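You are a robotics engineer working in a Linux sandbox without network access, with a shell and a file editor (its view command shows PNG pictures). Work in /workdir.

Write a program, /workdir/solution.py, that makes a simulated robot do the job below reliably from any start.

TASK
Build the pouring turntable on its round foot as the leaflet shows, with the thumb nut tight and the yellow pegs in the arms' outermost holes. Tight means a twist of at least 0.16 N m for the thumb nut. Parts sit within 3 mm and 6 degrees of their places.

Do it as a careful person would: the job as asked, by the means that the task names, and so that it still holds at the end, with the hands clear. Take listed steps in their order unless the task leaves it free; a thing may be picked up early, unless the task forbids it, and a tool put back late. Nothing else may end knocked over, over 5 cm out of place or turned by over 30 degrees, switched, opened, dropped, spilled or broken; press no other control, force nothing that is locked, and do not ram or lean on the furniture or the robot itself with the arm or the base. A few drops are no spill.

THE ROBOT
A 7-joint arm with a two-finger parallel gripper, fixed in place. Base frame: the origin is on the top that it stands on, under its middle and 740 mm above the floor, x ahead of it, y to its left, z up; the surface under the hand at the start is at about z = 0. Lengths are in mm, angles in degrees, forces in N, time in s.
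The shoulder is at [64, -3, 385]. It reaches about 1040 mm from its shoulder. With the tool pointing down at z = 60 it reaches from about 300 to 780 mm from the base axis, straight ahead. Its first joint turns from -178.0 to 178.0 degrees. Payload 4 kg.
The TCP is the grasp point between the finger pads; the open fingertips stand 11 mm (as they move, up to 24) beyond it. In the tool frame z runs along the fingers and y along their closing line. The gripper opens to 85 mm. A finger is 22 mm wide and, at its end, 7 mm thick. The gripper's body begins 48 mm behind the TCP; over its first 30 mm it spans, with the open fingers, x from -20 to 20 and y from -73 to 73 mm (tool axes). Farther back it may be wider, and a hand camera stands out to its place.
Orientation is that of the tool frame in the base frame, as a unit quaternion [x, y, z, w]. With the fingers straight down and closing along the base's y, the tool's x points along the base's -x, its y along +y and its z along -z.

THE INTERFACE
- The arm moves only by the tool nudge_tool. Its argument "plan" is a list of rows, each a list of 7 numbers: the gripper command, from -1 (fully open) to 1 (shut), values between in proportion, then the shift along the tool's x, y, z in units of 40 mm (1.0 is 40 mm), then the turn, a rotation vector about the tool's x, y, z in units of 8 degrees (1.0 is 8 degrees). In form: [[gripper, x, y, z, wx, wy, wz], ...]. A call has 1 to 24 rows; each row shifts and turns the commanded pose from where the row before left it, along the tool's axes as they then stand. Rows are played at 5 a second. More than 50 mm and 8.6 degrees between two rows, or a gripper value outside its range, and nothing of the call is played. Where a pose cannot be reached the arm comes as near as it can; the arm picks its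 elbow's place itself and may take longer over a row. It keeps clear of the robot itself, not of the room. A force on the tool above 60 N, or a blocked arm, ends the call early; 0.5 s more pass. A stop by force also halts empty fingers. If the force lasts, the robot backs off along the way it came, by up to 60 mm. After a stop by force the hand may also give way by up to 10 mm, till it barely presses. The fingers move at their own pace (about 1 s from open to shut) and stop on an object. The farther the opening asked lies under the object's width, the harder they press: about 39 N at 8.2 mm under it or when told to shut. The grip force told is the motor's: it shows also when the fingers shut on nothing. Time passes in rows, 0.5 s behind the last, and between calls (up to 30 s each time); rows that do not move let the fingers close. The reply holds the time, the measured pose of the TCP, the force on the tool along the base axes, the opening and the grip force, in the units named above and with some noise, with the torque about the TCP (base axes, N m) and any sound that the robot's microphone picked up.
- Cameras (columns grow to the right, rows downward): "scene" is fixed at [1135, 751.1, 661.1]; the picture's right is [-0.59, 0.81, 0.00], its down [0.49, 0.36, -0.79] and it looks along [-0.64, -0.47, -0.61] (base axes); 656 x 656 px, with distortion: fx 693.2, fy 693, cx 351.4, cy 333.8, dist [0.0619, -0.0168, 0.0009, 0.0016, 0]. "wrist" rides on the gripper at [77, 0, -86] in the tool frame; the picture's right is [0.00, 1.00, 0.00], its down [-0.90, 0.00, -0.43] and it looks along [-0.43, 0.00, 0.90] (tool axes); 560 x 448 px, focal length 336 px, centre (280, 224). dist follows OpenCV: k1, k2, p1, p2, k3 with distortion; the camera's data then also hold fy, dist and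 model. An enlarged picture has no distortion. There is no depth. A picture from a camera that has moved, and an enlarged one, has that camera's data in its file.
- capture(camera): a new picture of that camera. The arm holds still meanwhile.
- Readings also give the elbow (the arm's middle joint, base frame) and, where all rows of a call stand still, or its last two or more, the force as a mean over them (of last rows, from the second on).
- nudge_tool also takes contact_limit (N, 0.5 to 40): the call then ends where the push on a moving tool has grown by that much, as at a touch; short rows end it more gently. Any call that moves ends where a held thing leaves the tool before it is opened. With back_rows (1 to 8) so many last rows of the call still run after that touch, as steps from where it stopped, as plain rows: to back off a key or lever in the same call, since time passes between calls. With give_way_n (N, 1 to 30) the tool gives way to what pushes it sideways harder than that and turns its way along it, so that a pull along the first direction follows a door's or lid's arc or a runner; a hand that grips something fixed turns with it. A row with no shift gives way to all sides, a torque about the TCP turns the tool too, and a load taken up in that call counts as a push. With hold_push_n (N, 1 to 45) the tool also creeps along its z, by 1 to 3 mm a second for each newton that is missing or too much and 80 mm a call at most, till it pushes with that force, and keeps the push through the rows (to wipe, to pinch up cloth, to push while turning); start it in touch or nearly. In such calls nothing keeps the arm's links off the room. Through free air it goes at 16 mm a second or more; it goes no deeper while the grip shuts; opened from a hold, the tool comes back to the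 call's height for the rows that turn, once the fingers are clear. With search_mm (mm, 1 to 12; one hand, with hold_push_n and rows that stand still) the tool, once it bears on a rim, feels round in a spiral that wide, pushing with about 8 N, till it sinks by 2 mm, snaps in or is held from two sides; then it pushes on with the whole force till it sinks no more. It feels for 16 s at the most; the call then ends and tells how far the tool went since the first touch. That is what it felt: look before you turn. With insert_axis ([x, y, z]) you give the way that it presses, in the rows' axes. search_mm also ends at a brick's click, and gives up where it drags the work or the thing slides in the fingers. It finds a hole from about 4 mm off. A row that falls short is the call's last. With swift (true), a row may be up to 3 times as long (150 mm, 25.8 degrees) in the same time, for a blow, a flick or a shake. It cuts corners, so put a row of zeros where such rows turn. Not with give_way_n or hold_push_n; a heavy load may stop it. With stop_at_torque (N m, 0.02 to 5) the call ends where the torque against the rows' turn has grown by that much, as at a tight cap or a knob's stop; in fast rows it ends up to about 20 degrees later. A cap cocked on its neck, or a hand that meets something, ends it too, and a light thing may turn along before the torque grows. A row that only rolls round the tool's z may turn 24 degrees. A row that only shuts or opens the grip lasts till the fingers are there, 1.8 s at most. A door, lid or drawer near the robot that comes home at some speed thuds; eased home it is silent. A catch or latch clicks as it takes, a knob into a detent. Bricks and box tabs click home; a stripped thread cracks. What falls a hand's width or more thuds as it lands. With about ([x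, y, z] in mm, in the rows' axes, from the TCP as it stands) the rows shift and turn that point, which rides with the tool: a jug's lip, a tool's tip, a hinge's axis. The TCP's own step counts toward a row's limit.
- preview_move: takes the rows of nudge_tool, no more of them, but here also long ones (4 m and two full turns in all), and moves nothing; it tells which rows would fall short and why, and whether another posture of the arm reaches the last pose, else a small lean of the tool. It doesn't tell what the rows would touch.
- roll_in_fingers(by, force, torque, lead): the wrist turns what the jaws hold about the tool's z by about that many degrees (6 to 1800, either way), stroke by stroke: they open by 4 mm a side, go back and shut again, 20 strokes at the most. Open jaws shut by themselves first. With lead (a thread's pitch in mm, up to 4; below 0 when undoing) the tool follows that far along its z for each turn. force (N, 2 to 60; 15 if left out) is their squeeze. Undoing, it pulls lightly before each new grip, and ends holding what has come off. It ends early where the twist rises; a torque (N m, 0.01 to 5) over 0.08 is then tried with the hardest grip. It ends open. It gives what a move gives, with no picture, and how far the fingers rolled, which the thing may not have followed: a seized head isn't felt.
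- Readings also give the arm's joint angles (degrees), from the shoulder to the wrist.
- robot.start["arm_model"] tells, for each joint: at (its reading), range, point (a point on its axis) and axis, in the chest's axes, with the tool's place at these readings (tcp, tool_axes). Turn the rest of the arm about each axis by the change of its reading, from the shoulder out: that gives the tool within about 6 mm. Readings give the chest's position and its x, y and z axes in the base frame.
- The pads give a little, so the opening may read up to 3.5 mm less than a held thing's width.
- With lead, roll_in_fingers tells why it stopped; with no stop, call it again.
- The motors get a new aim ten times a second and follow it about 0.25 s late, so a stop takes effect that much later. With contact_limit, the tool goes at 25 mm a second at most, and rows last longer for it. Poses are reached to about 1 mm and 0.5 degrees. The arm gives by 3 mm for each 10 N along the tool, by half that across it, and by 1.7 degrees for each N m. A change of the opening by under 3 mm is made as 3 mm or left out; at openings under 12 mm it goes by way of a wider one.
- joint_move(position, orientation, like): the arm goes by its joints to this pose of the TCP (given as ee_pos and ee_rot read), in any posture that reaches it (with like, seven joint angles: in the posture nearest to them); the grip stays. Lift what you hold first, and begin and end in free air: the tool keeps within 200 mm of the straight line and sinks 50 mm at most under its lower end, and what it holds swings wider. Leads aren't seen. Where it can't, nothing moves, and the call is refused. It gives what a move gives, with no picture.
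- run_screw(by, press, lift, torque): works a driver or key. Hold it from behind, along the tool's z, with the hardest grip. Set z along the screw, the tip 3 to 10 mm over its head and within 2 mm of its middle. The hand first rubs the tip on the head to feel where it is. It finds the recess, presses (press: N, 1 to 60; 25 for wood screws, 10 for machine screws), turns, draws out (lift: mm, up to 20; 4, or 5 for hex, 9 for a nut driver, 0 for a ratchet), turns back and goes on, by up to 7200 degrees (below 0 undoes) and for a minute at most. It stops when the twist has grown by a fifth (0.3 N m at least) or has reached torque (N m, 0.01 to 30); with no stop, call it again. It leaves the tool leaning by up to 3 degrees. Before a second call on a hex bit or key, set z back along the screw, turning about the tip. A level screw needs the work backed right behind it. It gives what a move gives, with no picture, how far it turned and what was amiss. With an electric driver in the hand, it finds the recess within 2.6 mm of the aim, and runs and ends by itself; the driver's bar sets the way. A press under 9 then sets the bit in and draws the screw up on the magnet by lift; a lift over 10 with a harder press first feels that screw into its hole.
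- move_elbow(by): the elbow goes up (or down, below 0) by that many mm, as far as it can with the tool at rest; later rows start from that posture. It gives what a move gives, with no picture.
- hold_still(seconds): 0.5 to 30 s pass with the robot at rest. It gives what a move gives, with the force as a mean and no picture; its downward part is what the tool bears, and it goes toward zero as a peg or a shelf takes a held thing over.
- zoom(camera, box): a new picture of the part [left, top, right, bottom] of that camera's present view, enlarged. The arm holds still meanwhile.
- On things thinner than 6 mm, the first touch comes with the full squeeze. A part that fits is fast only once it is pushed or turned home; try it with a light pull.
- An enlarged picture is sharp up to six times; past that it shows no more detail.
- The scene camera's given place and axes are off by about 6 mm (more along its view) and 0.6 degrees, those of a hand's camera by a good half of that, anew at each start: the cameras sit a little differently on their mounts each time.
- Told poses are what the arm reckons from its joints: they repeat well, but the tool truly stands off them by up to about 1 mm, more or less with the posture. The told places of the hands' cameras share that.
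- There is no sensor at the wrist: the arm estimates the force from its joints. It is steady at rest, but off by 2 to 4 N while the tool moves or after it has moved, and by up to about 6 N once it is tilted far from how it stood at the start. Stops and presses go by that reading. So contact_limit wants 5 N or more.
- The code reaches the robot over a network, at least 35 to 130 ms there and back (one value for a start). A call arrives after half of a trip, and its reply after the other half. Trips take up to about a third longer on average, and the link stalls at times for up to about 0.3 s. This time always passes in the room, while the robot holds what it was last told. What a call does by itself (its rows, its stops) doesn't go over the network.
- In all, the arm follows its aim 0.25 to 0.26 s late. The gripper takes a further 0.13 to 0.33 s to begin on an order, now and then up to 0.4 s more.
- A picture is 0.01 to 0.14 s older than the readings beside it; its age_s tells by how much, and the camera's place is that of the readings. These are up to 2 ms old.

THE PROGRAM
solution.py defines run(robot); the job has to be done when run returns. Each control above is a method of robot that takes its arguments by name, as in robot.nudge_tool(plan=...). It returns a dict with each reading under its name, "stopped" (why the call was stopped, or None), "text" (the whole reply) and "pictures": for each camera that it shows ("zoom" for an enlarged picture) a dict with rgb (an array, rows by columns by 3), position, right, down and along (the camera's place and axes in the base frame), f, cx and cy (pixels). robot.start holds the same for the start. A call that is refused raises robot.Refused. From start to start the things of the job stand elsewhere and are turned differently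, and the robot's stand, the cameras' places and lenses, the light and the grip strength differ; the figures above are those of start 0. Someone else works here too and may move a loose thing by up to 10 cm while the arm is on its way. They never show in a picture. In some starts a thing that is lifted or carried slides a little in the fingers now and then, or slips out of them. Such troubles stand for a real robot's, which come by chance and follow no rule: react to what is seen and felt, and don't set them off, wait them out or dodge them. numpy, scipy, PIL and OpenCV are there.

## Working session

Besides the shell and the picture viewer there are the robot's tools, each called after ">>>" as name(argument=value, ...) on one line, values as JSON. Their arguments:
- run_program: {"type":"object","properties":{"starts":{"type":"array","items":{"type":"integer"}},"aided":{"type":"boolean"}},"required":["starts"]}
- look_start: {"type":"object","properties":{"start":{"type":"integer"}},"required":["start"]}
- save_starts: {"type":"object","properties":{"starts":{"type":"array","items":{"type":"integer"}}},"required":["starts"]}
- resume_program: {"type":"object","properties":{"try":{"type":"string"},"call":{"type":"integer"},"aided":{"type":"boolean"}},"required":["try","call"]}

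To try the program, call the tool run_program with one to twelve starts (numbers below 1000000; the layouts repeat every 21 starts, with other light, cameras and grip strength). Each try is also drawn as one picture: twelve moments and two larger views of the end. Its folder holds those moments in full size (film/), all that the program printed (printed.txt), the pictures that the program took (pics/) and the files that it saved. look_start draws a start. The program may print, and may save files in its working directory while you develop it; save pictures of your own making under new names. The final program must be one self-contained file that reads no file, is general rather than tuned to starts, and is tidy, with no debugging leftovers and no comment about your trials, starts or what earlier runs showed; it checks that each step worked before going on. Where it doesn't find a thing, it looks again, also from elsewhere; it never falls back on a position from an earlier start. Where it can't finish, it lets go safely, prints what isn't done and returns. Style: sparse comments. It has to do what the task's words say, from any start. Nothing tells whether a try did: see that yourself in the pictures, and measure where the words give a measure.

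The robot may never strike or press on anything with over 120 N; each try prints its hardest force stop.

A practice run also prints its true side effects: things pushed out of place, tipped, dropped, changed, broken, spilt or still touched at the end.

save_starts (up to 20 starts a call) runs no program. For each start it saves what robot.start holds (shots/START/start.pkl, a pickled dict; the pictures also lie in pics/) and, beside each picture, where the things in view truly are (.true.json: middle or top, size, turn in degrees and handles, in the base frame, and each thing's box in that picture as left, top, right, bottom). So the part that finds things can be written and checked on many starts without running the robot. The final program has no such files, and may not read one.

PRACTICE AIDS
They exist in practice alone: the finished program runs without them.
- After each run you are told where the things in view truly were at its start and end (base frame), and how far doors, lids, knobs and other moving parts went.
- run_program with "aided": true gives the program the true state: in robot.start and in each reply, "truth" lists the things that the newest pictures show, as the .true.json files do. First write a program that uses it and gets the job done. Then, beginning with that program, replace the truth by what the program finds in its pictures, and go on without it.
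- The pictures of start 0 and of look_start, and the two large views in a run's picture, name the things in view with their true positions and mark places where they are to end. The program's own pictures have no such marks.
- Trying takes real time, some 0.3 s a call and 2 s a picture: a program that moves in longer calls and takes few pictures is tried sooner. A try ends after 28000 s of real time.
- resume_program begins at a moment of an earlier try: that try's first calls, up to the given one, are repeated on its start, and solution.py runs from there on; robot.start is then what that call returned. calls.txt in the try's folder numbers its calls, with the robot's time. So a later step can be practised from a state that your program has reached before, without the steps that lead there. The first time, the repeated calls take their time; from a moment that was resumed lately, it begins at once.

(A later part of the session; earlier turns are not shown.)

```bash
cd /workdir; ls; wc -l dev/*.py solution.py; cat dev/mk.sh; cat dev/a_vision.py
```

```text
__pycache__
dev
dev_bak1
dev_bak2
dev_bak3
pics
runs
shots
solution.py
start0
   613 dev/a_vision.py
   183 dev/b_hand.py
    55 dev/base0.py
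   835 dev/c_job.py
    21 dev/chk.py
    59 dev/drops.py
     5 dev/drops_cfg.py
    32 dev/ex1.py
    23 dev/ex2.py
    31 dev/lib.py
    54 dev/meas.py
    32 dev/meas2.py
    41 dev/meas3.py
    25 dev/meas4.py
    11 dev/mont.py
    17 dev/t1.py
    19 dev/t10.py
    15 dev/t11.py
    20 dev/t12.py
    16 dev/t13.py
    44 dev/t14.py
    15 dev/t15.py
    11 dev/t16.py
    33 dev/t17.py
    15 dev/t18.py
     8 dev/t19.py
    14 dev/t2.py
    30 dev/t3.py
    32 dev/t4.py
    26 dev/t5.py
    20 dev/t6.py
    23 dev/t7.py
    12 dev/t8.py
    29 dev/t9.py
    20 dev/x1.py
    19 dev/x2.py
    17 dev/x3.py
     8 dev/x4.py
    14 dev/x_base.py
    88 dev/z_debug.py
  1719 solution.py
  4304 total
cd /workdir; cat dev/a_vision.py dev/b_hand.py dev/c_job.py > solution.py; [ "$1" = final ] || cat dev/z_debug.py >> solution.py; python3 -m py_compile solution.py; date
"""Builds the pouring turntable on its foot.

Parts are found by matching their outlines in the wrist camera's pictures. Each
one is measured again in the fingers, set in place by touch, and checked.
Lengths are in mm and angles in degrees. A part's frame lies in the middle of
its top, with z up.
"""
from contextlib import suppress
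from dataclasses import dataclass, replace
from itertools import product
from typing import Callable

import cv2
import numpy as np
from scipy.optimize import least_squares
from scipy.spatial.transform import Rotation

inv = np.linalg.inv
norm = np.linalg.norm

STEEP = 18.0                # a grip that leans more is no good for fitting a part
FIXED = (0, 0, 0)


# ---------------------------------------------------------------- geometry

def rot(vector):
    return Rotation.from_rotvec(vector, degrees=True).as_matrix()


def rotvec(R):
    return Rotation.from_matrix(R).as_rotvec(degrees=True)


def pose(p=(0, 0, 0), R=None):
    T = np.eye(4)
    T[:3, 3] = p
    if R is not None:
        T[:3, :3] = R
    return T


def upright(p, yaw=0.0):
    return pose(p, rot([0, 0, yaw]))


def shifted(T, by):
    return pose(T[:3, 3] + by, T[:3, :3])


def raised(T, by):
    return shifted(T, [0, 0, by])


def turned_about(T, angle):
    """The motion that turns things about the upright line through T."""
    return upright(T[:3, 3], angle) @ pose(-T[:3, 3])


def apply(T, points):
    return np.asarray(points, float) @ T[:3, :3].T + T[:3, 3]


def heading(yaw):
    return np.array([np.cos(np.radians(yaw)), np.sin(np.radians(yaw)), 0.0])


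def bearing(vector):
    return np.degrees(np.arctan2(vector[1], vector[0]))


def yaw_of(T):
    return bearing(T[:, 0])


def tilt_of(T):
    return np.degrees(np.arccos(np.clip(T[2, 2], -1, 1)))


def lean_of(tool):
    return 180 - tilt_of(tool)


def levelled(T):
    """The pose with its tilt taken out the shortest way."""
    return pose(T[:3, 3], rot(tilt_of(T) * heading(bearing(T[:, 2]) - 90)) @ T[:3, :3])


def nearest(angle, to, period):
    """The angle, give or take whole periods, that lies nearest to another."""
    return to + (angle - to + period / 2) % period - period / 2


def pointing(yaw, lean=0.0, toward=0.0):
    """Tool axes: fingers down, camera on the side `yaw`, tips leaning `toward`."""
    return rot(lean * heading(toward - 90)) @ rot([0, 0, yaw]) @ np.diag([1.0, -1, -1])


def fingertip(opening):
    """How far the fingertips stand beyond the TCP."""
    return float(np.interp(opening, [0, 12, 24, 36.5, 50.4, 68, 85.2],
                           [24.1, 24.4, 24.2, 23.2, 21.0, 16.9, 10.8]))


def standoff(tool, by):
    """A pose on the way in: above the tool, or behind it if it leans far."""
    return raised(tool, by) if lean_of(tool) < STEEP else tool @ pose([0, 0, -by])


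def gap(a, b):
    """Level distance between two poses."""
    return norm(a[:2, 3] - b[:2, 3])


# ---------------------------------------------------------------- outlines
# An outline maps the camera's place, in the part's frame, to points and tangents.

def ring(radius, z=0.0, x=0.0, y=0.0, side=0):
    """A level circle; side 1 keeps the half that faces the camera, -1 the other."""
    def outline(eye):
        a = np.linspace(0, 2 * np.pi, int(np.clip(radius * 8, 40, 160)), endpoint=False)
        out = np.stack([np.cos(a), np.sin(a), 0 * a], 1)
        out = out[side * (out @ (eye - [x, y, 0])) >= 0]
        return out * radius + [x, y, z], np.cross([0, 0, 1], out)
    return outline


def cone(tip, base, height):
    """What shows of a cone's base circle, with the lines where its side turns out of sight."""
    points, tangents = ring(base, -height)(np.zeros(3))

    def outline(eye):
        limit = (tip - (base - tip) / height * eye[2]) / max(norm(eye[:2]), 1e-6)
        if limit < -0.99:
            return points, tangents
        shows = points @ heading(bearing(eye)) > limit * base
        lines = flanks(base, 0, -height, tip)(eye)
        return np.vstack([points[shows], lines[0]]), np.vstack([tangents[shows], lines[1]])
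    return outline


def segments(ends, spacing):
    points, tangents = [], []
    for a, b in np.asarray(ends, float):
        n = max(int(norm(b - a) / spacing), 4)
        points.append(a + (b - a) * np.linspace(0.07, 0.93, n)[:, None])
        tangents.append(np.tile((b - a) / norm(b - a), (n, 1)))
    return np.vstack(points), np.vstack(tangents)


def box(half_x, half_y, z=0.0, x=0.0, y=0.0):
    corners = np.array([[1, 1, 0], [-1, 1, 0], [-1, -1, 0], [1, -1, 0]]) * [half_x, half_y, 0]
    corners = corners + [x, y, z]
    return lines(np.stack([corners, np.roll(corners, 1, 0)], 1), (half_x + half_y) / 30)


def flanks(radius, top, bottom, tip=None):
    """The two lines where an upright cylinder or cone turns out of sight."""
    tip = tip or radius

    def outline(eye):
        limit = (tip + (radius - tip) * (top - eye[2]) / (top - bottom)) / max(norm(eye[:2]), 1e-6)
        sides = [heading(bearing(eye) + s * np.degrees(np.arccos(np.clip(limit, -1, 1)))) for s in (1, -1)]
        return segments([[tip * s + [0, 0, top], radius * s + [0, 0, bottom]] for s in sides], 0.8)
    return outline


def lines(ends, spacing=0.8):
    edges = segments(ends, spacing)
    return lambda eye: edges


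def square_exit(half, top, bottom):
    """As much of a square hole's lower edge as shows through it."""
    points, tangents = box(half, half, bottom)(None)

    def outline(eye):
        at_top = points + (eye - points) * (top - bottom) / (eye[2] - bottom)
        shows = abs(at_top[:, :2]).max(1) < half - 0.7
        return points[shows], tangents[shows]
    return outline


class Solid:
    """A part's outline from any side. It is made of drums (radius, top, bottom, and a
    cone's tip) and blocks (half x, half y, top, bottom, x); blocks only hide the marks."""

    def __init__(self, drums=(), blocks=(), marks=()):
        self.drums = [(radius, top, bottom, *(tip or [radius])) for radius, top, bottom, *tip in drums]
        self.blocks = blocks
        self.marks = list(marks)
        for radius, top, bottom, tip in self.drums:
            self.marks += [ring(tip, top), ring(radius, bottom), flanks(radius, top, bottom, tip)]
        self.points = np.vstack([mark(np.array([0, 500, 0]))[0] for mark in self.marks])
        self.size = norm(self.points, axis=1).max()
        self.steps = np.geomspace(0.6, min(2 * self.size, 70), 36)

    def __call__(self, eye):
        points, tangents = (np.vstack(v) for v in zip(*(mark(eye) for mark in self.marks)))
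        rays = (eye - points) / norm(eye - points, axis=1, keepdims=True)
        x, y, z = points.T[..., None] + rays.T[..., None] * self.steps
        hidden = np.zeros(x.shape, bool)
        for radius, top, bottom, tip in self.drums:
            across = tip + (radius - tip) * (top - z) / (top - bottom) - 0.15
            hidden |= (z < top) & (z > bottom) & (x * x + y * y < across ** 2)
        for half_x, half_y, top, bottom, middle in self.blocks:
            hidden |= (z < top) & (z > bottom) & (abs(x - middle) < half_x - 0.1) & (abs(y) < half_y - 0.1)
        shows = ~hidden.any(1)
        return points[shows], tangents[shows]


def ramp(value, low, high):
    return np.clip((value - low) / (high - low), 0, 1)


# Colour tests take log(R/G), log(B/G) and the brightness against the picture's.
def brass(r, b, light):
    return ramp(light + 0.25 * ramp(r - b, 0.4, 0.8), 0.3, 0.55) * (0.75 + 0.25 * ramp(r - b, 0.05, 0.3))


def pale(r, b, light):
    return ramp(abs(r - b), 0.6, 0.35) * ramp(light, 0.3, 0.55)


def black(r, b, light):
    return ramp(abs(r - b), 0.7, 0.4) * (0.4 + 0.6 * ramp(light, 1.0, 0.65))


def teal(r, b, light):
    return (0.4 + 0.6 * ramp(b - r, 0.0, 0.15)) * ramp(light, 1.1, 0.85)


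def orange(r, b, light):
    return ramp(r, 0.2, 0.33)


def blue(r, b, light):
    return ramp(b - r, 0.3, 0.5)


def any_colour(r, b, light):
    return np.ones_like(r)


def yellow(r, b, light):
    return ramp(-b - 3 * np.maximum(r, 0), 0.25, 0.6)


@dataclass(frozen=True, eq=False)
class Shape:
    name: str
    height: float
    radius: float           # of the piece that a close picture has to show
    colour: Callable
    face: Callable          # points that bear the colour
    outlines: tuple         # level ones, for finding
    edges: tuple = ()       # for measuring, if they differ
    symmetry: float = 0     # 0 if round
    width: float = 0        # between the fingers
    grip: float = 0         # fingertips below the top
    solid: Solid = None     # for a part that does not stand upright
    waist: float = 0        # how far below its top such a part is pinched
    rests: tuple = (0,)     # tilts at which it rests on a flat top


def bored_disc(name, radius, height, colour, grip, rests=(0, 90)):
    top = (ring(5.3), ring(radius - 0.5))
    solid = Solid([(radius - 0.3, -0.2, 0.2 - height)], marks=[ring(5.3), ring(5.3, -height)])
    return Shape(name, height, radius, colour, ring(radius / 2 + 2.5), top,
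                 top + (ring(radius, 0.5 - height, side=1),), width=2 * radius, grip=grip,
                 solid=solid, waist=height / 2, rests=rests)


def arm(name, half, colour, notched, peg_holes):
    """An arm with a notch in its face at height `notched`."""
    flat = -12 - notched
    ends = [(half / 2 - 8.2, 16, x) for x in (half / 2 + 8.2, -half / 2 - 8.2)]
    plain = (box(9.35, 9.35, flat), box(half, 16, flat))
    broken = (box(9.35, 9.35, -6), *(box(half_x, half_y, notched, x) for half_x, half_y, x in ends))
    holes = [tuple(ring(4.2, z, side * x) for x in peg_holes for side in (1, -1)) for z in (0, -12)]
    outlines, hole_top = (plain, 0) if notched else (broken, -6)
    blocks = [(half_x, half_y, 0, -12, x) for half_x, half_y, x in ends] + [(17, 16, hole_top, hole_top - 6, 0)]
    return Shape(name, 12, half + 4, colour, box(half / 2, 10), outlines,
                 outlines + (square_exit(9.35, hole_top, hole_top - 6),) + holes[0], symmetry=180, width=32, grip=10,
                 solid=Solid(blocks=blocks, marks=plain + broken + holes[0] + holes[1]), waist=6, rests=(0, 180))


SPACER = bored_disc("brass spacer", 12, 12, brass, grip=10)
BEARING = bored_disc("thrust bearing", 18, 11, pale, grip=9)
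WASHER = bored_disc("steel washer", 15, 3, pale, grip=2.2, rests=(0,))
NUT = Shape("thumb nut", 14, 15, black, ring(11), (ring(4.35), ring(14.6)), width=30, grip=11,
            solid=Solid([(14.6, 0, -11.1), (8.6, -11.1, -14)], marks=[ring(4.35), ring(4.95, -14)]),
            waist=5.5, rests=(0, 90, 180))
HUB = Shape("hub", 37, 26, black, ring(7), (ring(5.3), box(8, 8), ring(20, -27.5, side=-1)),
            (ring(5.3), box(8, 8), ring(19.5, -27, side=1), ring(20, -36.5, side=1), flanks(20, -28, -36)),
            symmetry=90, width=18, grip=20,
            solid=Solid([(19.8, -27.2, -36.8)], [(8.8, 8.8, -0.4, -27.2, 0)],
                        [ring(5.3), ring(5.3, -37), box(8.6, 8.6, -0.4),
                         lines([[(x, y, -1), (x, y, -27)] for x, y in product((8.8, -8.8), repeat=2)])]),
            waist=13, rests=(0, 112))
GUARD = Shape("drip guard", 14, 26, pale, ring(16), (box(9.3, 9.3), ring(19.5)),
              (box(9.3, 9.3), square_exit(9.3, 0, -14), ring(62, -11.4, side=-1)),
              symmetry=90, width=40, grip=9.5,
              solid=Solid([(19.7, 0, -11.4), (62, -11.4, -14)], marks=[box(9.3, 9.3), box(9.3, 9.3, -14)]),
              waist=5)
SHORT = arm("short arm", 100.4, orange, 0, (62, 87))
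LONG = arm("long arm", 126, blue, -12, (87.3, 112.3))
PEG = Shape("peg", 44, 26, yellow, ring(5, -11), (ring(9, -11, side=-1), ring(9, -33, side=1)),
            (cone(2, 9, 11), ring(9, -33, side=1), ring(2), flanks(9, -11, -33)), width=18, grip=29,
            solid=Solid([(9, 0, -11, 2), (9, -11, -33), (4, -33, -44)]), waist=22, rests=(0, 90))

FOOT = Shape("foot", 104, 85, teal, ring(50, -90), (ring(80, -95),))
CROSS = Shape("crossed arms", 12, 130, blue, box(70, 12),
              (box(126, 16), box(16, 42, y=58.4), box(16, 42, y=-58.4)), symmetry=180)
SPINDLE_RINGS = (ring(2.98), ring(3.975, -1.3, side=-1), ring(4.97, -12.9, side=1))
SPINDLE = Shape("spindle", 104, 13, any_colour, ring(2), SPINDLE_RINGS, SPINDLE_RINGS + (flanks(3.975, -2, -11),))
SHANK = Shape("hub's top", 37, 16, black, ring(7), (box(8.1, 8.1), box(9, 9, -1.2)), symmetry=90)
HOLE = Shape("peg hole", 12, 9, any_colour, ring(2), (ring(4.2),))
RAILS = Shape("rails", 8, 26, any_colour, ring(2), (box(20, 14),), symmetry=180)


def whole(shape):
    return replace(shape, edges=(shape.solid,))


def middle_of(shape, T):
    return apply(T, [0, 0, -shape.height / 2])


def lowest_of(shape, T):
    return apply(T, shape.solid.points)[:, 2].min()


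def attitudes(shape, step, yaw=0.0):
    """Ways in which a fallen part may be turned, about its middle; an arm lies along `yaw`."""
    if shape.symmetry == 180:
        turns = [rot([0, 0, yaw + turn]) @ rot(tilt * heading(toward)) @ rot([rest, 0, 0])
                 for turn, rest, tilt in product(range(-12, 13, 4), shape.rests, range(0, 41, 10))
                 for toward in range(0, 360, 90 if tilt else 360)]
    else:
        step = step / 2 if shape.solid.size > 50 else step
        turns = [rot([0, 0, toward]) @ rot([0, tilt, 0]) @ rot([0, 0, spin])
                 for tilt in np.arange(0, max(*shape.rests, 45) + step / 2 + 1, step)
                 for toward in np.arange(0, 360, min(step, 20) / max(np.sin(np.radians(tilt)), 0.01))
                 for spin in range(0, shape.symmetry or 1, 30)]
    return [pose(R=R) @ pose([0, 0, shape.height / 2]) for R in turns]


# ---------------------------------------------------------------- pictures

MOUNT = pose([77, 0, -86], rot([0, -25.5, 0]) @ rot([0, 0, 90]))


def told_camera(picture):
    axes = np.array([picture["right"], picture["down"], picture["along"]], float).T
    return pose(picture["position"], rot(rotvec(axes)))


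@dataclass
class Match:
    pose: np.ndarray
    score: float
    shares: tuple = ()      # of each outline that was seen


def ranked(matches):
    return sorted(matches, key=lambda match: -match.score)


def best_of(matches):
    return ranked(matches)[0]


def correlate(image, points, values, margin):
    """The mean of values times image over points, for each shift of the points."""
    stamp = np.zeros((2 * margin + 1,) * 2, np.float32)
    col, row = np.round(points[:, :2] + margin).astype(int).T
    np.add.at(stamp, (row, col), values / max(len(points), 1))
    return cv2.matchTemplate(image, stamp, cv2.TM_CCORR)


def agreement(field, points, tangents, margin):
    doubled = 2 * np.arctan2(tangents[:, 1], tangents[:, 0])
    return correlate(field[0], points, np.cos(doubled), margin) + correlate(field[1], points, np.sin(doubled), margin)


class View:
    """A picture from the wrist camera, with the poses of the tool and the camera."""

    def __init__(self, picture, tool, mount_error, opening):
        self.tool = tool
        self.camera = tool @ MOUNT @ mount_error
        self.f = picture["f"]
        self.centre = np.array([picture["cx"], picture["cy"]]) - 0.5
        self.rgb = picture["rgb"].astype(np.float32)
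        self.size = np.array(self.rgb.shape[1::-1])
        self.tones = cv2.GaussianBlur(np.sqrt(self.rgb + 20), (0, 0), 0.9)
        slopes = [cv2.Sobel(self.tones, cv2.CV_32F, *d, scale=1 / 8) for d in ((1, 0), (0, 1))]
        slope = np.sqrt(sum((s ** 2).sum(2) for s in slopes))
        self.noise = max(float(np.median(slope[slope > 1e-4])), 0.008) if slope.max() > 1e-4 else 1.0
        self.light = float(np.percentile(self.rgb.mean(2), 70)) + 6
        self.clear = self._clear_of_fingers(opening)

    def _clear_of_fingers(self, opening):
        mask = np.ones(self.rgb.shape[:2], np.float32)
        tip, half = fingertip(opening), opening / 2
        for side in (1, -1):
            corners = [[x, side * y, z] for z, reach, out in ((tip, 11, 8), (tip - 40, 18, 45), (-60, 20, 60))
                       for x in (reach, -reach) for y in (half - 1, half + out)]
            hull = cv2.convexHull(self.project(apply(self.tool, corners)).astype(np.int32))
            cv2.fillConvexPoly(mask, hull, 0)
        return mask

    def project(self, points):
        v = (np.asarray(points) - self.camera[:3, 3]) @ self.camera[:3, :3]
        return self.centre + self.f * v[..., :2] / np.maximum(v[..., 2:], 1)

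    def at_height(self, T, z):
        """The pose at height z that shows at the same place as T."""
        ray = T[:3, 3] - self.camera[:3, 3]
        return shifted(T, ray * (z - T[2, 3]) / ray[2])

    def pixel_size(self, point):
        return norm(point - self.camera[:3, 3]) / self.f

    @staticmethod
    def sample(image, pixels):
        pixels = pixels.astype(np.float32)
        return cv2.remap(image, pixels[..., 0], pixels[..., 1], cv2.INTER_LINEAR)

    def flatten(self, image, T, z, half, step):
        """The picture redrawn on the plane at height z of frame T."""
        K = np.array([[self.f, 0, self.centre[0]], [0, self.f, self.centre[1]], [0, 0, 1]])
        grid = np.array([[step, 0, -half * step], [0, step, -half * step], [0, 0, z], [0, 0, 1]])
        H = K @ (inv(self.camera) @ T)[:3] @ grid
        return cv2.warpPerspective(image, H, (2 * half + 1,) * 2,
                                   flags=cv2.INTER_LINEAR | cv2.WARP_INVERSE_MAP)

    def _edge_field(self, T, z, half, step):
        """Edge directions on a plane, as doubled angles, of length 1 at clear edges."""
        zoom = step / self.pixel_size(T[:3, 3])
        tones = cv2.GaussianBlur(self.tones, (0, 0), zoom / 2) if zoom > 1.5 else self.tones
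        flat = self.flatten(tones, T, z, half, step)
        seen = cv2.erode(self.flatten(self.clear, T, z, half, step), np.ones((5, 5))) > 0.99
        gx, gy = (cv2.Sobel(flat, cv2.CV_32F, *d, scale=1 / 8) for d in ((1, 0), (0, 1)))
        xx, yy, xy = ((a * b).sum(2) for a, b in ((gx, gx), (gy, gy), (gx, gy)))
        floor = (3 * np.sqrt(np.median((xx + yy)[seen])) + 0.01) ** 2 if seen.any() else 1
        weight = seen / (xx + yy + floor)
        return [(c * weight).astype(np.float32) for c in (yy - xx, -2 * xy)]

    def _tint(self, colour, T, z, half, step):
        rgb = cv2.GaussianBlur(self.flatten(self.rgb, T, z, half, step), (0, 0), 1) + 6
        return colour(np.log(rgb[..., 0] / rgb[..., 1]), np.log(rgb[..., 2] / rgb[..., 1]),
                      rgb.mean(2) / self.light).astype(np.float32)

    def scan(self, shape, T, reach, turn=180, count=1):
        """The best places for a shape within `reach` and `turn` of T, in T's plane."""
        eye = apply(inv(T), self.camera[:3, 3])
        outlines = [o(eye) for o in shape.outlines]
        face = shape.face(eye)[0]
        extent = max(norm(p[:, :2], axis=1).max() for p, _ in outlines)
        step = max(0.8 * self.pixel_size(T[:3, 3]), extent / 90, extent * reach / 15000, reach / 330, 0.15)
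        margin, inner = int(extent / step) + 2, int(reach / step) + 1
        half = margin + inner
        fields = {z: self._edge_field(T, z, half, step) for z in {round(p[0, 2], 1) for p, _ in outlines}}
        tint = self._tint(shape.colour, T, face[0, 2], half, step)
        yaws = [0.0]
        if shape.symmetry:
            span = min(turn, shape.symmetry / 2)
            lever = 12 if shape.symmetry == 90 else extent
            yaws = np.linspace(-span, span, 2 * int(span / np.degrees(2 * step / lever)) + 3)
        best = np.full((2 * inner + 1,) * 2, -1, np.float32)
        best_yaw = np.zeros_like(best)
        for yaw in yaws:
            R = rot([0, 0, yaw])
            score = 1.0
            for outline in shape.outlines:
                points, tangents = (v @ R.T for v in outline(R.T @ eye))
                field = fields[round(points[0, 2], 1)]
                score = score * np.maximum(agreement(field, points / step, tangents, margin), 0.05)
            score = score ** (1 / len(outlines)) * correlate(tint, face @ R.T / step, 1.0, margin)
            best_yaw[score > best] = yaw
            best = np.maximum(best, score)
        matches = []
        for _ in range(count):
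            row, col = np.unravel_index(best.argmax(), best.shape)
            place = upright([(col - inner) * step, (row - inner) * step, 0], best_yaw[row, col])
            matches.append(Match(T @ place, float(best[row, col])))
            cv2.circle(best, (int(col), int(row)), int(max(shape.width, 20) / step), -1, -1)
        return matches

    def scan_tipped(self, shape, poses, reach):
        """Each of the poses, which show at about the same place, shifted to where it suits best."""
        camera, drawings = self.camera[:3, 3], []
        plane = pose(middle_of(shape, poses[0]))
        for T in poses:
            points, tangents = shape.solid(apply(inv(T), camera))
            a, b = (camera - plane[:3, 3] + rays * (plane[2, 3] - camera[2]) / np.minimum(rays[:, 2:], -1)
                    for rays in (apply(T, points) - camera, apply(T, points + 0.05 * tangents) - camera))
            near = abs(a).max(1) < 160
            drawings.append((a[near], (b - a)[near]))
        extent = max(abs(points).max(initial=1) for points, _ in drawings)
        step = max(0.8 * self.pixel_size(plane[:3, 3]), min(extent / 30, 2), 0.8)
        margin, inner = int(extent / step) + 2, int(reach / step) + 1
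        field = [cv2.GaussianBlur(c, (0, 0), 0.6) for c in self._edge_field(plane, 0, margin + inner, step)]
        tint = self._tint(shape.colour, plane, 0, margin + inner, step)
        matches = []
        for T, (points, tangents) in zip(poses, drawings):
            doubled = np.exp(2j * np.arctan2(tangents[:, 1], tangents[:, 0]))
            lengthwise = (doubled * doubled.sum().conj()).real > 0
            score = np.minimum(1.6 * correlate(tint, 0.7 * points / step, 1.0, margin), 1)
            for some in (lengthwise, ~lengthwise):
                score *= np.sqrt(np.maximum(agreement(field, points[some] / step, tangents[some], margin), 0.02))
            row, col = np.unravel_index(score.argmax(), score.shape)
            scale = step * (camera[2] - middle_of(shape, T)[2]) / (camera[2] - plane[2, 3])
            matches.append(Match(shifted(T, [(col - inner) * scale, (row - inner) * scale, 0]), float(score[row, col])))
        return matches

    def _edges(self, points, tangents, reach):
        """For each model point: the edge across its outline, the normal there, and if one was found."""
        pixels = self.project(points)
        along = self.project(points + 0.05 * tangents) - pixels
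        along /= norm(along, axis=1, keepdims=True) + 1e-9
        normals = along[:, ::-1] * [1, -1]
        steps = np.arange(-reach - 1, reach + 1.01, 0.5)
        lines = pixels[:, None] + normals[:, None] * steps[:, None]
        profile = sum(self.sample(self.tones, lines + s * along[:, None]) for s in (-1.5, 0, 1.5)) / 3
        slope = norm(profile[:, 2:] - profile[:, :-2], axis=2)
        left, mid, right = slope[:, :-2], slope[:, 1:-1], slope[:, 2:]
        offsets = steps[2:-2]
        peaks = (mid >= left) & (mid > right) & (mid > 2.2 * self.noise)
        k = (peaks * np.sqrt(mid) * np.exp(-(offsets / reach) ** 2)).argmax(1)
        i = np.arange(len(k))
        bend = np.minimum(left[i, k] - 2 * mid[i, k] + right[i, k], -1e-9)
        offset = offsets[k] + np.clip(0.25 * (left[i, k] - right[i, k]) / bend, -0.25, 0.25)
        visible = self.sample(self.clear, pixels[:, None])[:, 0] > 0.5
        visible &= ((pixels > reach + 4) & (pixels < self.size - reach - 5)).all(1)
        return pixels + normals * offset[:, None], normals, visible, visible & peaks[i, k]

    def _sight(self, shape, T, reach):
        """The misses, in pixels, of a shape at poses near T; which of its points show,
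        which have an edge, and how many each outline has."""
        eye = apply(inv(T), self.camera[:3, 3])
        outlines = [o(eye) for o in shape.edges or shape.outlines]
        points, tangents = (np.vstack(v) for v in zip(*outlines))
        edges, normals, visible, found = self._edges(apply(T, points), tangents @ T[:3, :3].T, reach)
        return (lambda T: ((self.project(apply(T, points)) - edges) * normals).sum(1),
                visible, found, [len(p) for p, _ in outlines])

    def fit(self, shape, T, shift, turn, prior=None, reach=1.5, axes=None, others=()):
        """Draws a shape from T onto the edges, here and in other views. `shift` and `turn`
        tell how far, along and about `axes`, it is likely to lie from the prior pose."""
        prior = T if prior is None else prior
        axes = np.eye(3) if axes is None else axes
        sigma = np.maximum(np.r_[shift, turn], 1e-4)
        size = self.pixel_size(T[:3, 3])

        def placed(x):
            return pose(prior[:3, 3] + axes @ x[:3], rot(axes @ x[3:]) @ prior[:3, :3])

        def misses(x):
            return np.concatenate([miss(placed(x)) for miss in sights])

        x = np.r_[axes.T @ (T[:3, 3] - prior[:3, 3]), axes.T @ rotvec(T[:3, :3] @ prior[:3, :3].T)]
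        for span in (reach, reach, 0.7, 0.4, 0.25, 0.25):
            span = round(max(span / size, 2.5))
            sights, *more = zip(*(view._sight(shape, placed(x), span) for view in (self, *others)))
            visible, found, counts = map(np.concatenate, more)
            for _ in range(4):
                miss = misses(x)
                J = np.stack([(misses(x + d) - miss) / 0.01 for d in np.eye(6) * 0.01], 1)
                weight = found * 0.5 / (1 + (miss / max(span / 4, 0.7)) ** 2) ** 2
                x = x - np.linalg.solve(J.T @ (J * weight[:, None]) + np.diag(sigma ** -2),
                                        J.T @ (weight * miss) + x / sigma ** 2)
        hit = found & (abs(misses(x)) < 0.7 + 0.14 / size)
        cuts = np.cumsum(counts)[:-1]
        shares = tuple(h.sum() / v.sum() if v.sum() > 0.15 * len(v) + 3 else np.nan
                       for h, v in zip(np.split(hit, cuts), np.split(visible, cuts)))
        score = 0.0 if visible.sum() < 30 or np.isnan(shares).all() else float(np.nanmean(shares))
        return Match(placed(x), score, shares)


def scan_pair(views, shape, poses, reach):
    """Each of the poses, shifted to where two views agree that it suits best."""
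    eyes = [view.camera[:3, 3] for view in views]
    matches = []
    for pair in zip(*(view.scan_tipped(shape, poses, reach) for view in views)):
        rays = np.array([middle_of(shape, pair[0].pose) - eyes[0], eyes[1] - middle_of(shape, pair[1].pose)])
        lengths = np.linalg.lstsq(rays.T, eyes[1] - eyes[0], rcond=None)[0]
        miss = norm(lengths @ rays - eyes[1] + eyes[0])
        matches.append(Match(shifted(pair[0].pose, (lengths[0] - 1) * rays[0]),
                             (pair[0].score + pair[1].score) / 2 / (1 + (miss / 4) ** 2)))
    return matches


def locate_fallen(views, shape, guess, reach):
    """A part's pose, however it lies, from two views."""
    middle = middle_of(shape, guess)
    starts = []
    for match in ranked(scan_pair(views, shape, [shifted(T, middle) for T in attitudes(shape, 15, yaw_of(guess))], reach)):
        if len(starts) < 8 and all(match.pose[:3, 2] @ T[:3, 2] < 0.96 or gap(match.pose, T) > 8 for T in starts):
            starts.append(match.pose)
    fits = []
    by = 3 if shape.solid.size > 50 else 6
    for T in starts:
        middle = pose(middle_of(shape, T))
        near = best_of(scan_pair(views, shape, [middle @ pose(R=rot([x, y, 0])) @ inv(middle) @ T
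                                                for x, y in product((0, -by, by), repeat=2)], 4))
        match = near
        for _ in range(2):
            match = views[0].fit(whole(shape), match.pose, (5, 5, 5), (8, 8, 8), reach=1.2, others=views[1:])
        fits.append(Match(match.pose, match.score * min(near.score / 0.3, 1), match.shares))
    return best_of(fits)
```

```bash
cd /workdir; cat dev/b_hand.py; cat dev/z_debug.py
```

```text
# ---------------------------------------------------------------- the hand

class Trouble(Exception):
    """A step that could not be done."""


class Missing(Trouble):
    """A part that was looked for in vain."""


def slab_points(layers):
    """Points on pairs of slabs, each given by z, half its x, and its inner and outer y."""
    return np.array([(x, side * y, z) for z, wide, inner, outer in layers for side in (1, -1)
                     for x in (-wide, 0, wide) for y in np.linspace(inner, outer, 4)])


# The gripper's body and the camera, in the tool frame.
BODY = np.vstack([slab_points([(-48, 20, 0, 72), (-62, 20, 0, 72), (-78, 38, 0, 60), (-100, 45, 0, 45)]),
                  list(product((55, 78, 100), (-45, -22, 0, 22, 45), (-75, -90, -105)))])


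def finger_points(opening):
    tip, half = fingertip(opening), opening / 2
    return slab_points([(tip, 11, half, half + 8), (tip - 12, 11, half, half + 9), (tip - 24, 11, half, half + 14),
                        (tip - 36, 13, half, half + 24), (tip - 48, 15, half, half + 32), (-36, 18, half, 55 + half / 3)])


def hand_points(opening):
    return np.vstack([finger_points(opening), BODY])


class Hand:
    """Moves the tool to poses in the base frame and takes its pictures."""

    def __init__(self, robot):
        self.robot = robot
        self.command = -1.0
        self.mount_error = np.eye(4)
        self.offsets = []
        self.read(robot.start)
        self.aim = self.pose
        self.lens = robot.start["pictures"]["wrist"]
        model = robot.start["arm_model"]
        shoulder, elbow, wrist = (np.array(model["point"][i]) for i in (1, 3, 5))
        self.shoulder = np.r_[model["point"][0][:2], shoulder[2]] + robot.start["chest position"]
        self.upper_arm, self.forearm = norm(elbow - shoulder), norm(wrist - elbow)
        self.length = norm(model["tcp"] - wrist)

    def read(self, reply):
        """Takes in a reply; tells why the move fell short, if it did."""
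        self.reply = reply
        self.pose = pose(reply["ee_pos"], Rotation.from_quat(reply["ee_rot"]).as_matrix())
        self.opening = reply["gripper_width"]
        self.joints = reply["joint angles"]
        return reply["stopped"] or ("out of reach" if "out of reach" in reply["text"] else None)

    def outward(self, point):
        return bearing(point[:3] - self.shoulder)

    def wrist(self, T):
        return apply(T, [0, 0, -self.length]) - self.shoulder

    def reaches(self, T):
        return norm(self.wrist(T)) < self.upper_arm + self.forearm - 16

    def within_reach(self, T):
        while not self.reaches(T):
            T = shifted(T, -5 * self.wrist(T) / norm(self.wrist(T)))
        return T

    def bend(self, T):
        """The wrist's bend in the arm's plane. Where it passes zero, the wrist flips over."""
        wrist = self.wrist(T)
        span = norm(wrist)
        cosine = (self.forearm ** 2 + span ** 2 - self.upper_arm ** 2) / (2 * self.forearm * span)
        forearm = np.arcsin(np.clip(cosine, -1, 1)) + np.arcsin(wrist[2] / span)
        return np.degrees(forearm - np.arctan2(T[:3, 2] @ heading(bearing(wrist)), -T[2, 2]))

    def can_take(self, T):
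        """Whether the arm reaches a pose with its wrist unflipped and the hand's body clear of low things."""
        aside = np.degrees(np.arcsin(T[:3, 2] @ heading(self.outward(T[:, 3]) + 90)))
        return self.reaches(T) and self.bend(T) + abs(aside) / 2 > 5 and apply(T, BODY)[:, 2].min() > 25

    def comfortable(self, tip, yaw, beyond=0.0):
        """The pose, leaning no more than it must, whose point `beyond` the TCP is at `tip`."""
        out = self.outward(tip)
        near = self.reaches(pose(tip + [0, 0, beyond], pointing(yaw)))
        toward = nearest(yaw, out + 180, 180) if near else out
        for lean in np.arange(0, 18 if near else 50, 0.5):
            T = pose(tip, pointing(yaw, lean, toward)) @ pose([0, 0, -beyond])
            if self.reaches(T) and self.bend(T) > 9:
                break
        return T

    def path(self, start, goal, twist, step):
        """Poses up to the goal, and the wrist's twist there; it turns away from its stop."""
        yaws = [nearest(yaw_of(T), self.outward(T[:, 3]) + by, 360) for T, by in ((start, twist), (goal, 0))]
        leans = [rot([0, 0, -yaw]) @ T[:3, :3] for yaw, T in zip(yaws, (start, goal))]
        swing, way = rotvec(leans[1] @ leans[0].T), goal[:3, 3] - start[:3, 3]
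        if abs(nearest(yaws[1] - yaws[0], 0, 360)) < 5:
            yaws[1] = nearest(yaws[1], yaws[0], 360)
        count = int(max(norm(way) / step, (abs(yaws[1] - yaws[0]) + norm(swing)) / 8)) + 1
        poses = [pose(start[:3, 3] + t * way,
                      rot([0, 0, yaws[0] + t * (yaws[1] - yaws[0])]) @ rot(t * swing) @ leans[0])
                 for t in np.linspace(0, 1, count + 1)[1:]]
        return poses, yaws[1] - self.outward(goal[:, 3])

    def play(self, poses, **options):
        """Runs through the poses; tells why it stopped, if it did."""
        for first in range(0, len(poses), 24):
            chain = [self.aim] + poses[first:first + 24]
            steps = [inv(a) @ b for a, b in zip(chain, chain[1:])]
            plan = [[self.command, *map(float, s[:3, 3] / 40), *map(float, rotvec(s[:3, :3]) / 8)]
                    for s in steps]
            stopped = self.read(self.robot.nudge_tool(plan=plan, **options))
            self.aim = chain[-1]
            if stopped:
                self.aim = self.pose
                if "row's line" in stopped:
                    way = chain[-1][:3, 3] - chain[0][:3, 3]
                    row = min(chain, key=lambda T: norm(T[:3, 3] - self.pose[:3, 3]))
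                    self.aim = shifted(row, way * (way @ (self.pose - row)[:3, 3]) / max(way @ way, 1e-6))
                return stopped
        return None

    def feel(self, *goals, step=40.0, settle=0, **options):
        """Moves through the goals; tells why it stopped, if it did."""
        poses, twist = [self.aim], self.joints[6]
        for goal in goals:
            more, twist = self.path(poses[-1], goal, twist, step)
            poses += more
        return self.play(poses[1:] + poses[-1:] * settle, **options)

    def move(self, *goals, **options):
        stopped = self.feel(*goals, **options)
        if stopped:
            raise Trouble(f"the hand did not get there ({stopped})")
        if options.get("settle"):
            self.trim()

    def trim(self):
        """Takes up the difference between where the resting tool is and where it was sent."""
        error = self.pose[:3, 3] - self.aim[:3, 3]
        twist = rotvec(self.pose[:3, :3] @ self.aim[:3, :3].T)
        self.aim = pose(self.aim[:3, 3] + 0.7 * error, rot(0.5 * twist) @ self.aim[:3, :3])

    def flipped(self):
        return abs(self.joints[2]) > 60 or abs(self.joints[4]) > 100 or self.joints[5] < -5

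    def unflip(self, place):
        """Brings the wrist back to its usual side, at a place in free air."""
        out = self.outward(place)
        T = pose(place, pointing(out))
        self.read(self.robot.joint_move(position=[float(v) for v in place],
                                        orientation=Rotation.from_matrix(T[:3, :3]).as_quat().tolist(),
                                        like=[float(out), 15.0, 0.0, 115.0, 0.0, 45.0, 0.0]))
        self.aim = self.pose

    def set_opening(self, opening):
        self.command = float(np.clip(1 - opening / 42.5, -1, 1))

    def grip(self, opening):
        self.set_opening(opening)
        self.play([self.aim])

    def look(self, point=None, radius=0.0):
        """A picture, enlarged to `radius` round a point if one is given."""
        if point is None:
            picture = self.robot.capture(camera="wrist")["pictures"]["wrist"]
        else:
            size = np.array(self.lens["rgb"].shape[1::-1])
            v = apply(inv(self.pose @ MOUNT @ self.mount_error), point)
            depth = max(v[2], 20)
            middle = [self.lens["cx"], self.lens["cy"]] + self.lens["f"] * v[:2] / depth
            half = size / 2 * np.clip(self.lens["f"] * radius / depth / (size[1] / 2), 1 / 6, 0.9)
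            middle = np.clip(middle, half, size - half)
            corners = [int(round(c)) for c in np.r_[middle - half, middle + half]]
            picture = self.robot.zoom(camera="wrist", box=corners)["pictures"]["zoom"]
        tool = told_camera(picture) @ inv(MOUNT)
        self.offsets.append(self.pose[:3, 3] - tool[:3, 3])
        return View(picture, shifted(tool, np.median(self.offsets, axis=0)), self.mount_error, self.opening)


# ---- debug hooks
import pickle as _pk, time as _time
from PIL import Image as _Im
np.set_printoptions(suppress=True, linewidth=220, precision=2)
_n = [0]
_log = open('log.txt', 'a')
_t0 = _time.time()
def _w(*a):
    _log.write(' '.join(str(x) for x in a) + '\n'); _log.flush()
def note(*a):
    _w('*', *a)
_print = print
def print(*a):
    _w('PRINT', *a); _print(*a)
_fit, _scan, _look, _read = View.fit, View.scan, Hand.look, Hand.read
def _look2(self, *a, **k):
    v = _look(self, *a, **k); _n[0] += 1; v.n = _n[0]; v.k = 0
    _pk.dump(dict(picture=dict(rgb=v.rgb.astype(np.uint8), f=v.f, cx=v.centre[0] + .5, cy=v.centre[1] + .5), camera=v.camera, tool=v.tool, opening=self.opening, truth=self.reply.get('truth')), open(f'v{v.n:03d}.pkl', 'wb'))
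    _w(f'  [v{v.n} t={self.reply["t"]} real={_time.time() - _t0:.0f} off={self.offsets[-1]} noise={v.noise:.3f} light={v.light:.0f}]')
    return v
def _fit2(self, shape, T, *a, **k):
    m = _fit(self, shape, T, *a, **k)
    if k.get('others'): return m
    _w(f'    fit v{self.n} {shape.name}: {m.pose[:3,3]} yaw {yaw_of(m.pose):.1f} tilt {tilt_of(m.pose):.1f} score {m.score:.2f} {np.array(m.shares)}')
    if m.score < getattr(self, 'drawn', -1) - .1: return m
    self.drawn = m.score
    im = self.rgb.astype(np.uint8); eye = apply(inv(m.pose), self.camera[:3, 3])
    for o in shape.edges or shape.outlines:
        for u in self.project(apply(m.pose, o(eye)[0])):
            if 0 <= u[0] < im.shape[1] - 1 and 0 <= u[1] < im.shape[0] - 1: cv2.circle(im, (int(round(u[0])), int(round(u[1]))), 1, (255, 0, 255), -1)
    cv2.putText(im, f'v{self.n} {shape.name} {m.score:.2f}', (5, 22), 0, .8, (0, 255, 0), 2)
    _Im.fromarray(im).save(f'o{self.n:03d}.jpg', quality=85)
    return m
def _scan2(self, shape, *a, **k):
    ms = _scan(self, shape, *a, **k)
    _w(f'    scan v{self.n} {shape.name}:', ' '.join(f'{m.pose[:3,3].round(0)}@{yaw_of(m.pose):.0f}={m.score:.2f}' for m in ms))
    return ms
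def _read2(self, reply):
    r = _read(self, reply)
    extra = [l for l in reply['text'].split('\n') if not l.startswith(('t:', 'ee_', 'ft_', 'torque', 'gripper_', 'joint', 'elbow', 'chest', 'mean force'))]
    _w('  >> t', reply['t'], reply['ee_pos'], f'yaw {yaw_of(self.pose):.0f} F', reply['ft_force'], 'w', reply['gripper_width'], 'j', [int(j) for j in self.joints], ('!! ' + str([e[:170] for e in extra])) if extra else '')
    return r
View.fit, View.scan, Hand.look, Hand.read = _fit2, _scan2, _look2, _read2
_SH = {s.name: s for s in STACK + (PEG, FOOT)}
_install = Builder.install
def _install2(self, shape):
    d = {k: v for k, v in self.__dict__.items() if k not in ('robot', 'hand', 'close_view', 'put_by')}
    for k in ('views', 'first_views'): d[k] = [dict(picture=dict(rgb=v.rgb.astype(np.uint8), f=v.f, cx=v.centre[0] + .5, cy=v.centre[1] + .5), tool=v.tool, n=v.n) for v in d[k]]
    for k in ('origins', 'placed'): d[k] = {s.name: T for s, T in d[k].items()}
    h = {k: v for k, v in self.hand.__dict__.items() if k not in ('robot', 'reply')}
    name = f'state_{len(self.placed) + self.pegs_in}.pkl'
    _pk.dump((d, h, self.hand.reply['t']), open(name, 'wb'))
    _w('* ==== install', shape.name, name, 't', self.hand.reply['t'])
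    return _install(self, shape)
Builder.install = _install2
_run = run
def run(robot):
    if robot.start['t'] < 1 and 'truth' in robot.start:
        g = globals(); g.update(robot=robot); exec(open('/workdir/dev/drops.py').read(), g)
        b = Builder(robot); drop_test(b); b.rise(); return
    if robot.start['t'] < 1: return _run(robot)
    path = open('/workdir/dev/resume.txt').read().split()
    d, h, t = _pk.load(open(path[0], 'rb'))
    hand = Hand.__new__(Hand); hand.__dict__.update(h); hand.robot = robot
    robot.start.setdefault('stopped', None); hand.read(robot.start)
    b = Builder.__new__(Builder); b.__dict__.update(d); b.robot = robot; b.hand = hand; b.put_by = None
    for k in ('origins', 'placed'): setattr(b, k, {_SH[n]: T for n, T in d[k].items()})
    for k in ('views', 'first_views'):
        setattr(b, k, [View(v['picture'], v['tool'], hand.mount_error, 85) for v in d[k]])
        for v, w in zip(getattr(b, k), d[k]): v.n = 900 + w['n']
    todo = (list(STACK) + [PEG] * 4)[len(b.placed) + b.pegs_in:]
    g = globals(); g.update(b=b, hand=hand, todo=todo, robot=robot)
    for f in path[1:]: exec(open(f).read(), g)
    while todo and b.install(todo[0]): del todo[0]
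    b.rise(); print('left', [s.name for s in todo])
_lf = locate_fallen
def locate_fallen(views, shape, guess, reach):
    m = _lf(views, shape, guess, reach)
    _pk.dump((shape.name, guess, [v.n for v in views]), open(f'f{views[0].n:03d}.pkl', 'wb'))
    for v in views:
        im = v.rgb.astype(np.uint8)
        for u in v.project(apply(m.pose, shape.solid(apply(inv(m.pose), v.camera[:3, 3]))[0]))[::2]:
            if 0 <= u[0] < im.shape[1] - 1 and 0 <= u[1] < im.shape[0] - 1: im[int(round(u[1])), int(round(u[0]))] = (255, 0, 255)
        cv2.putText(im, f'v{v.n} {shape.name} {m.score:.2f}', (5, 22), 0, .8, (0, 255, 0), 2)
        _Im.fromarray(im).save(f'o{v.n:03d}.jpg', quality=90)
    return m
```

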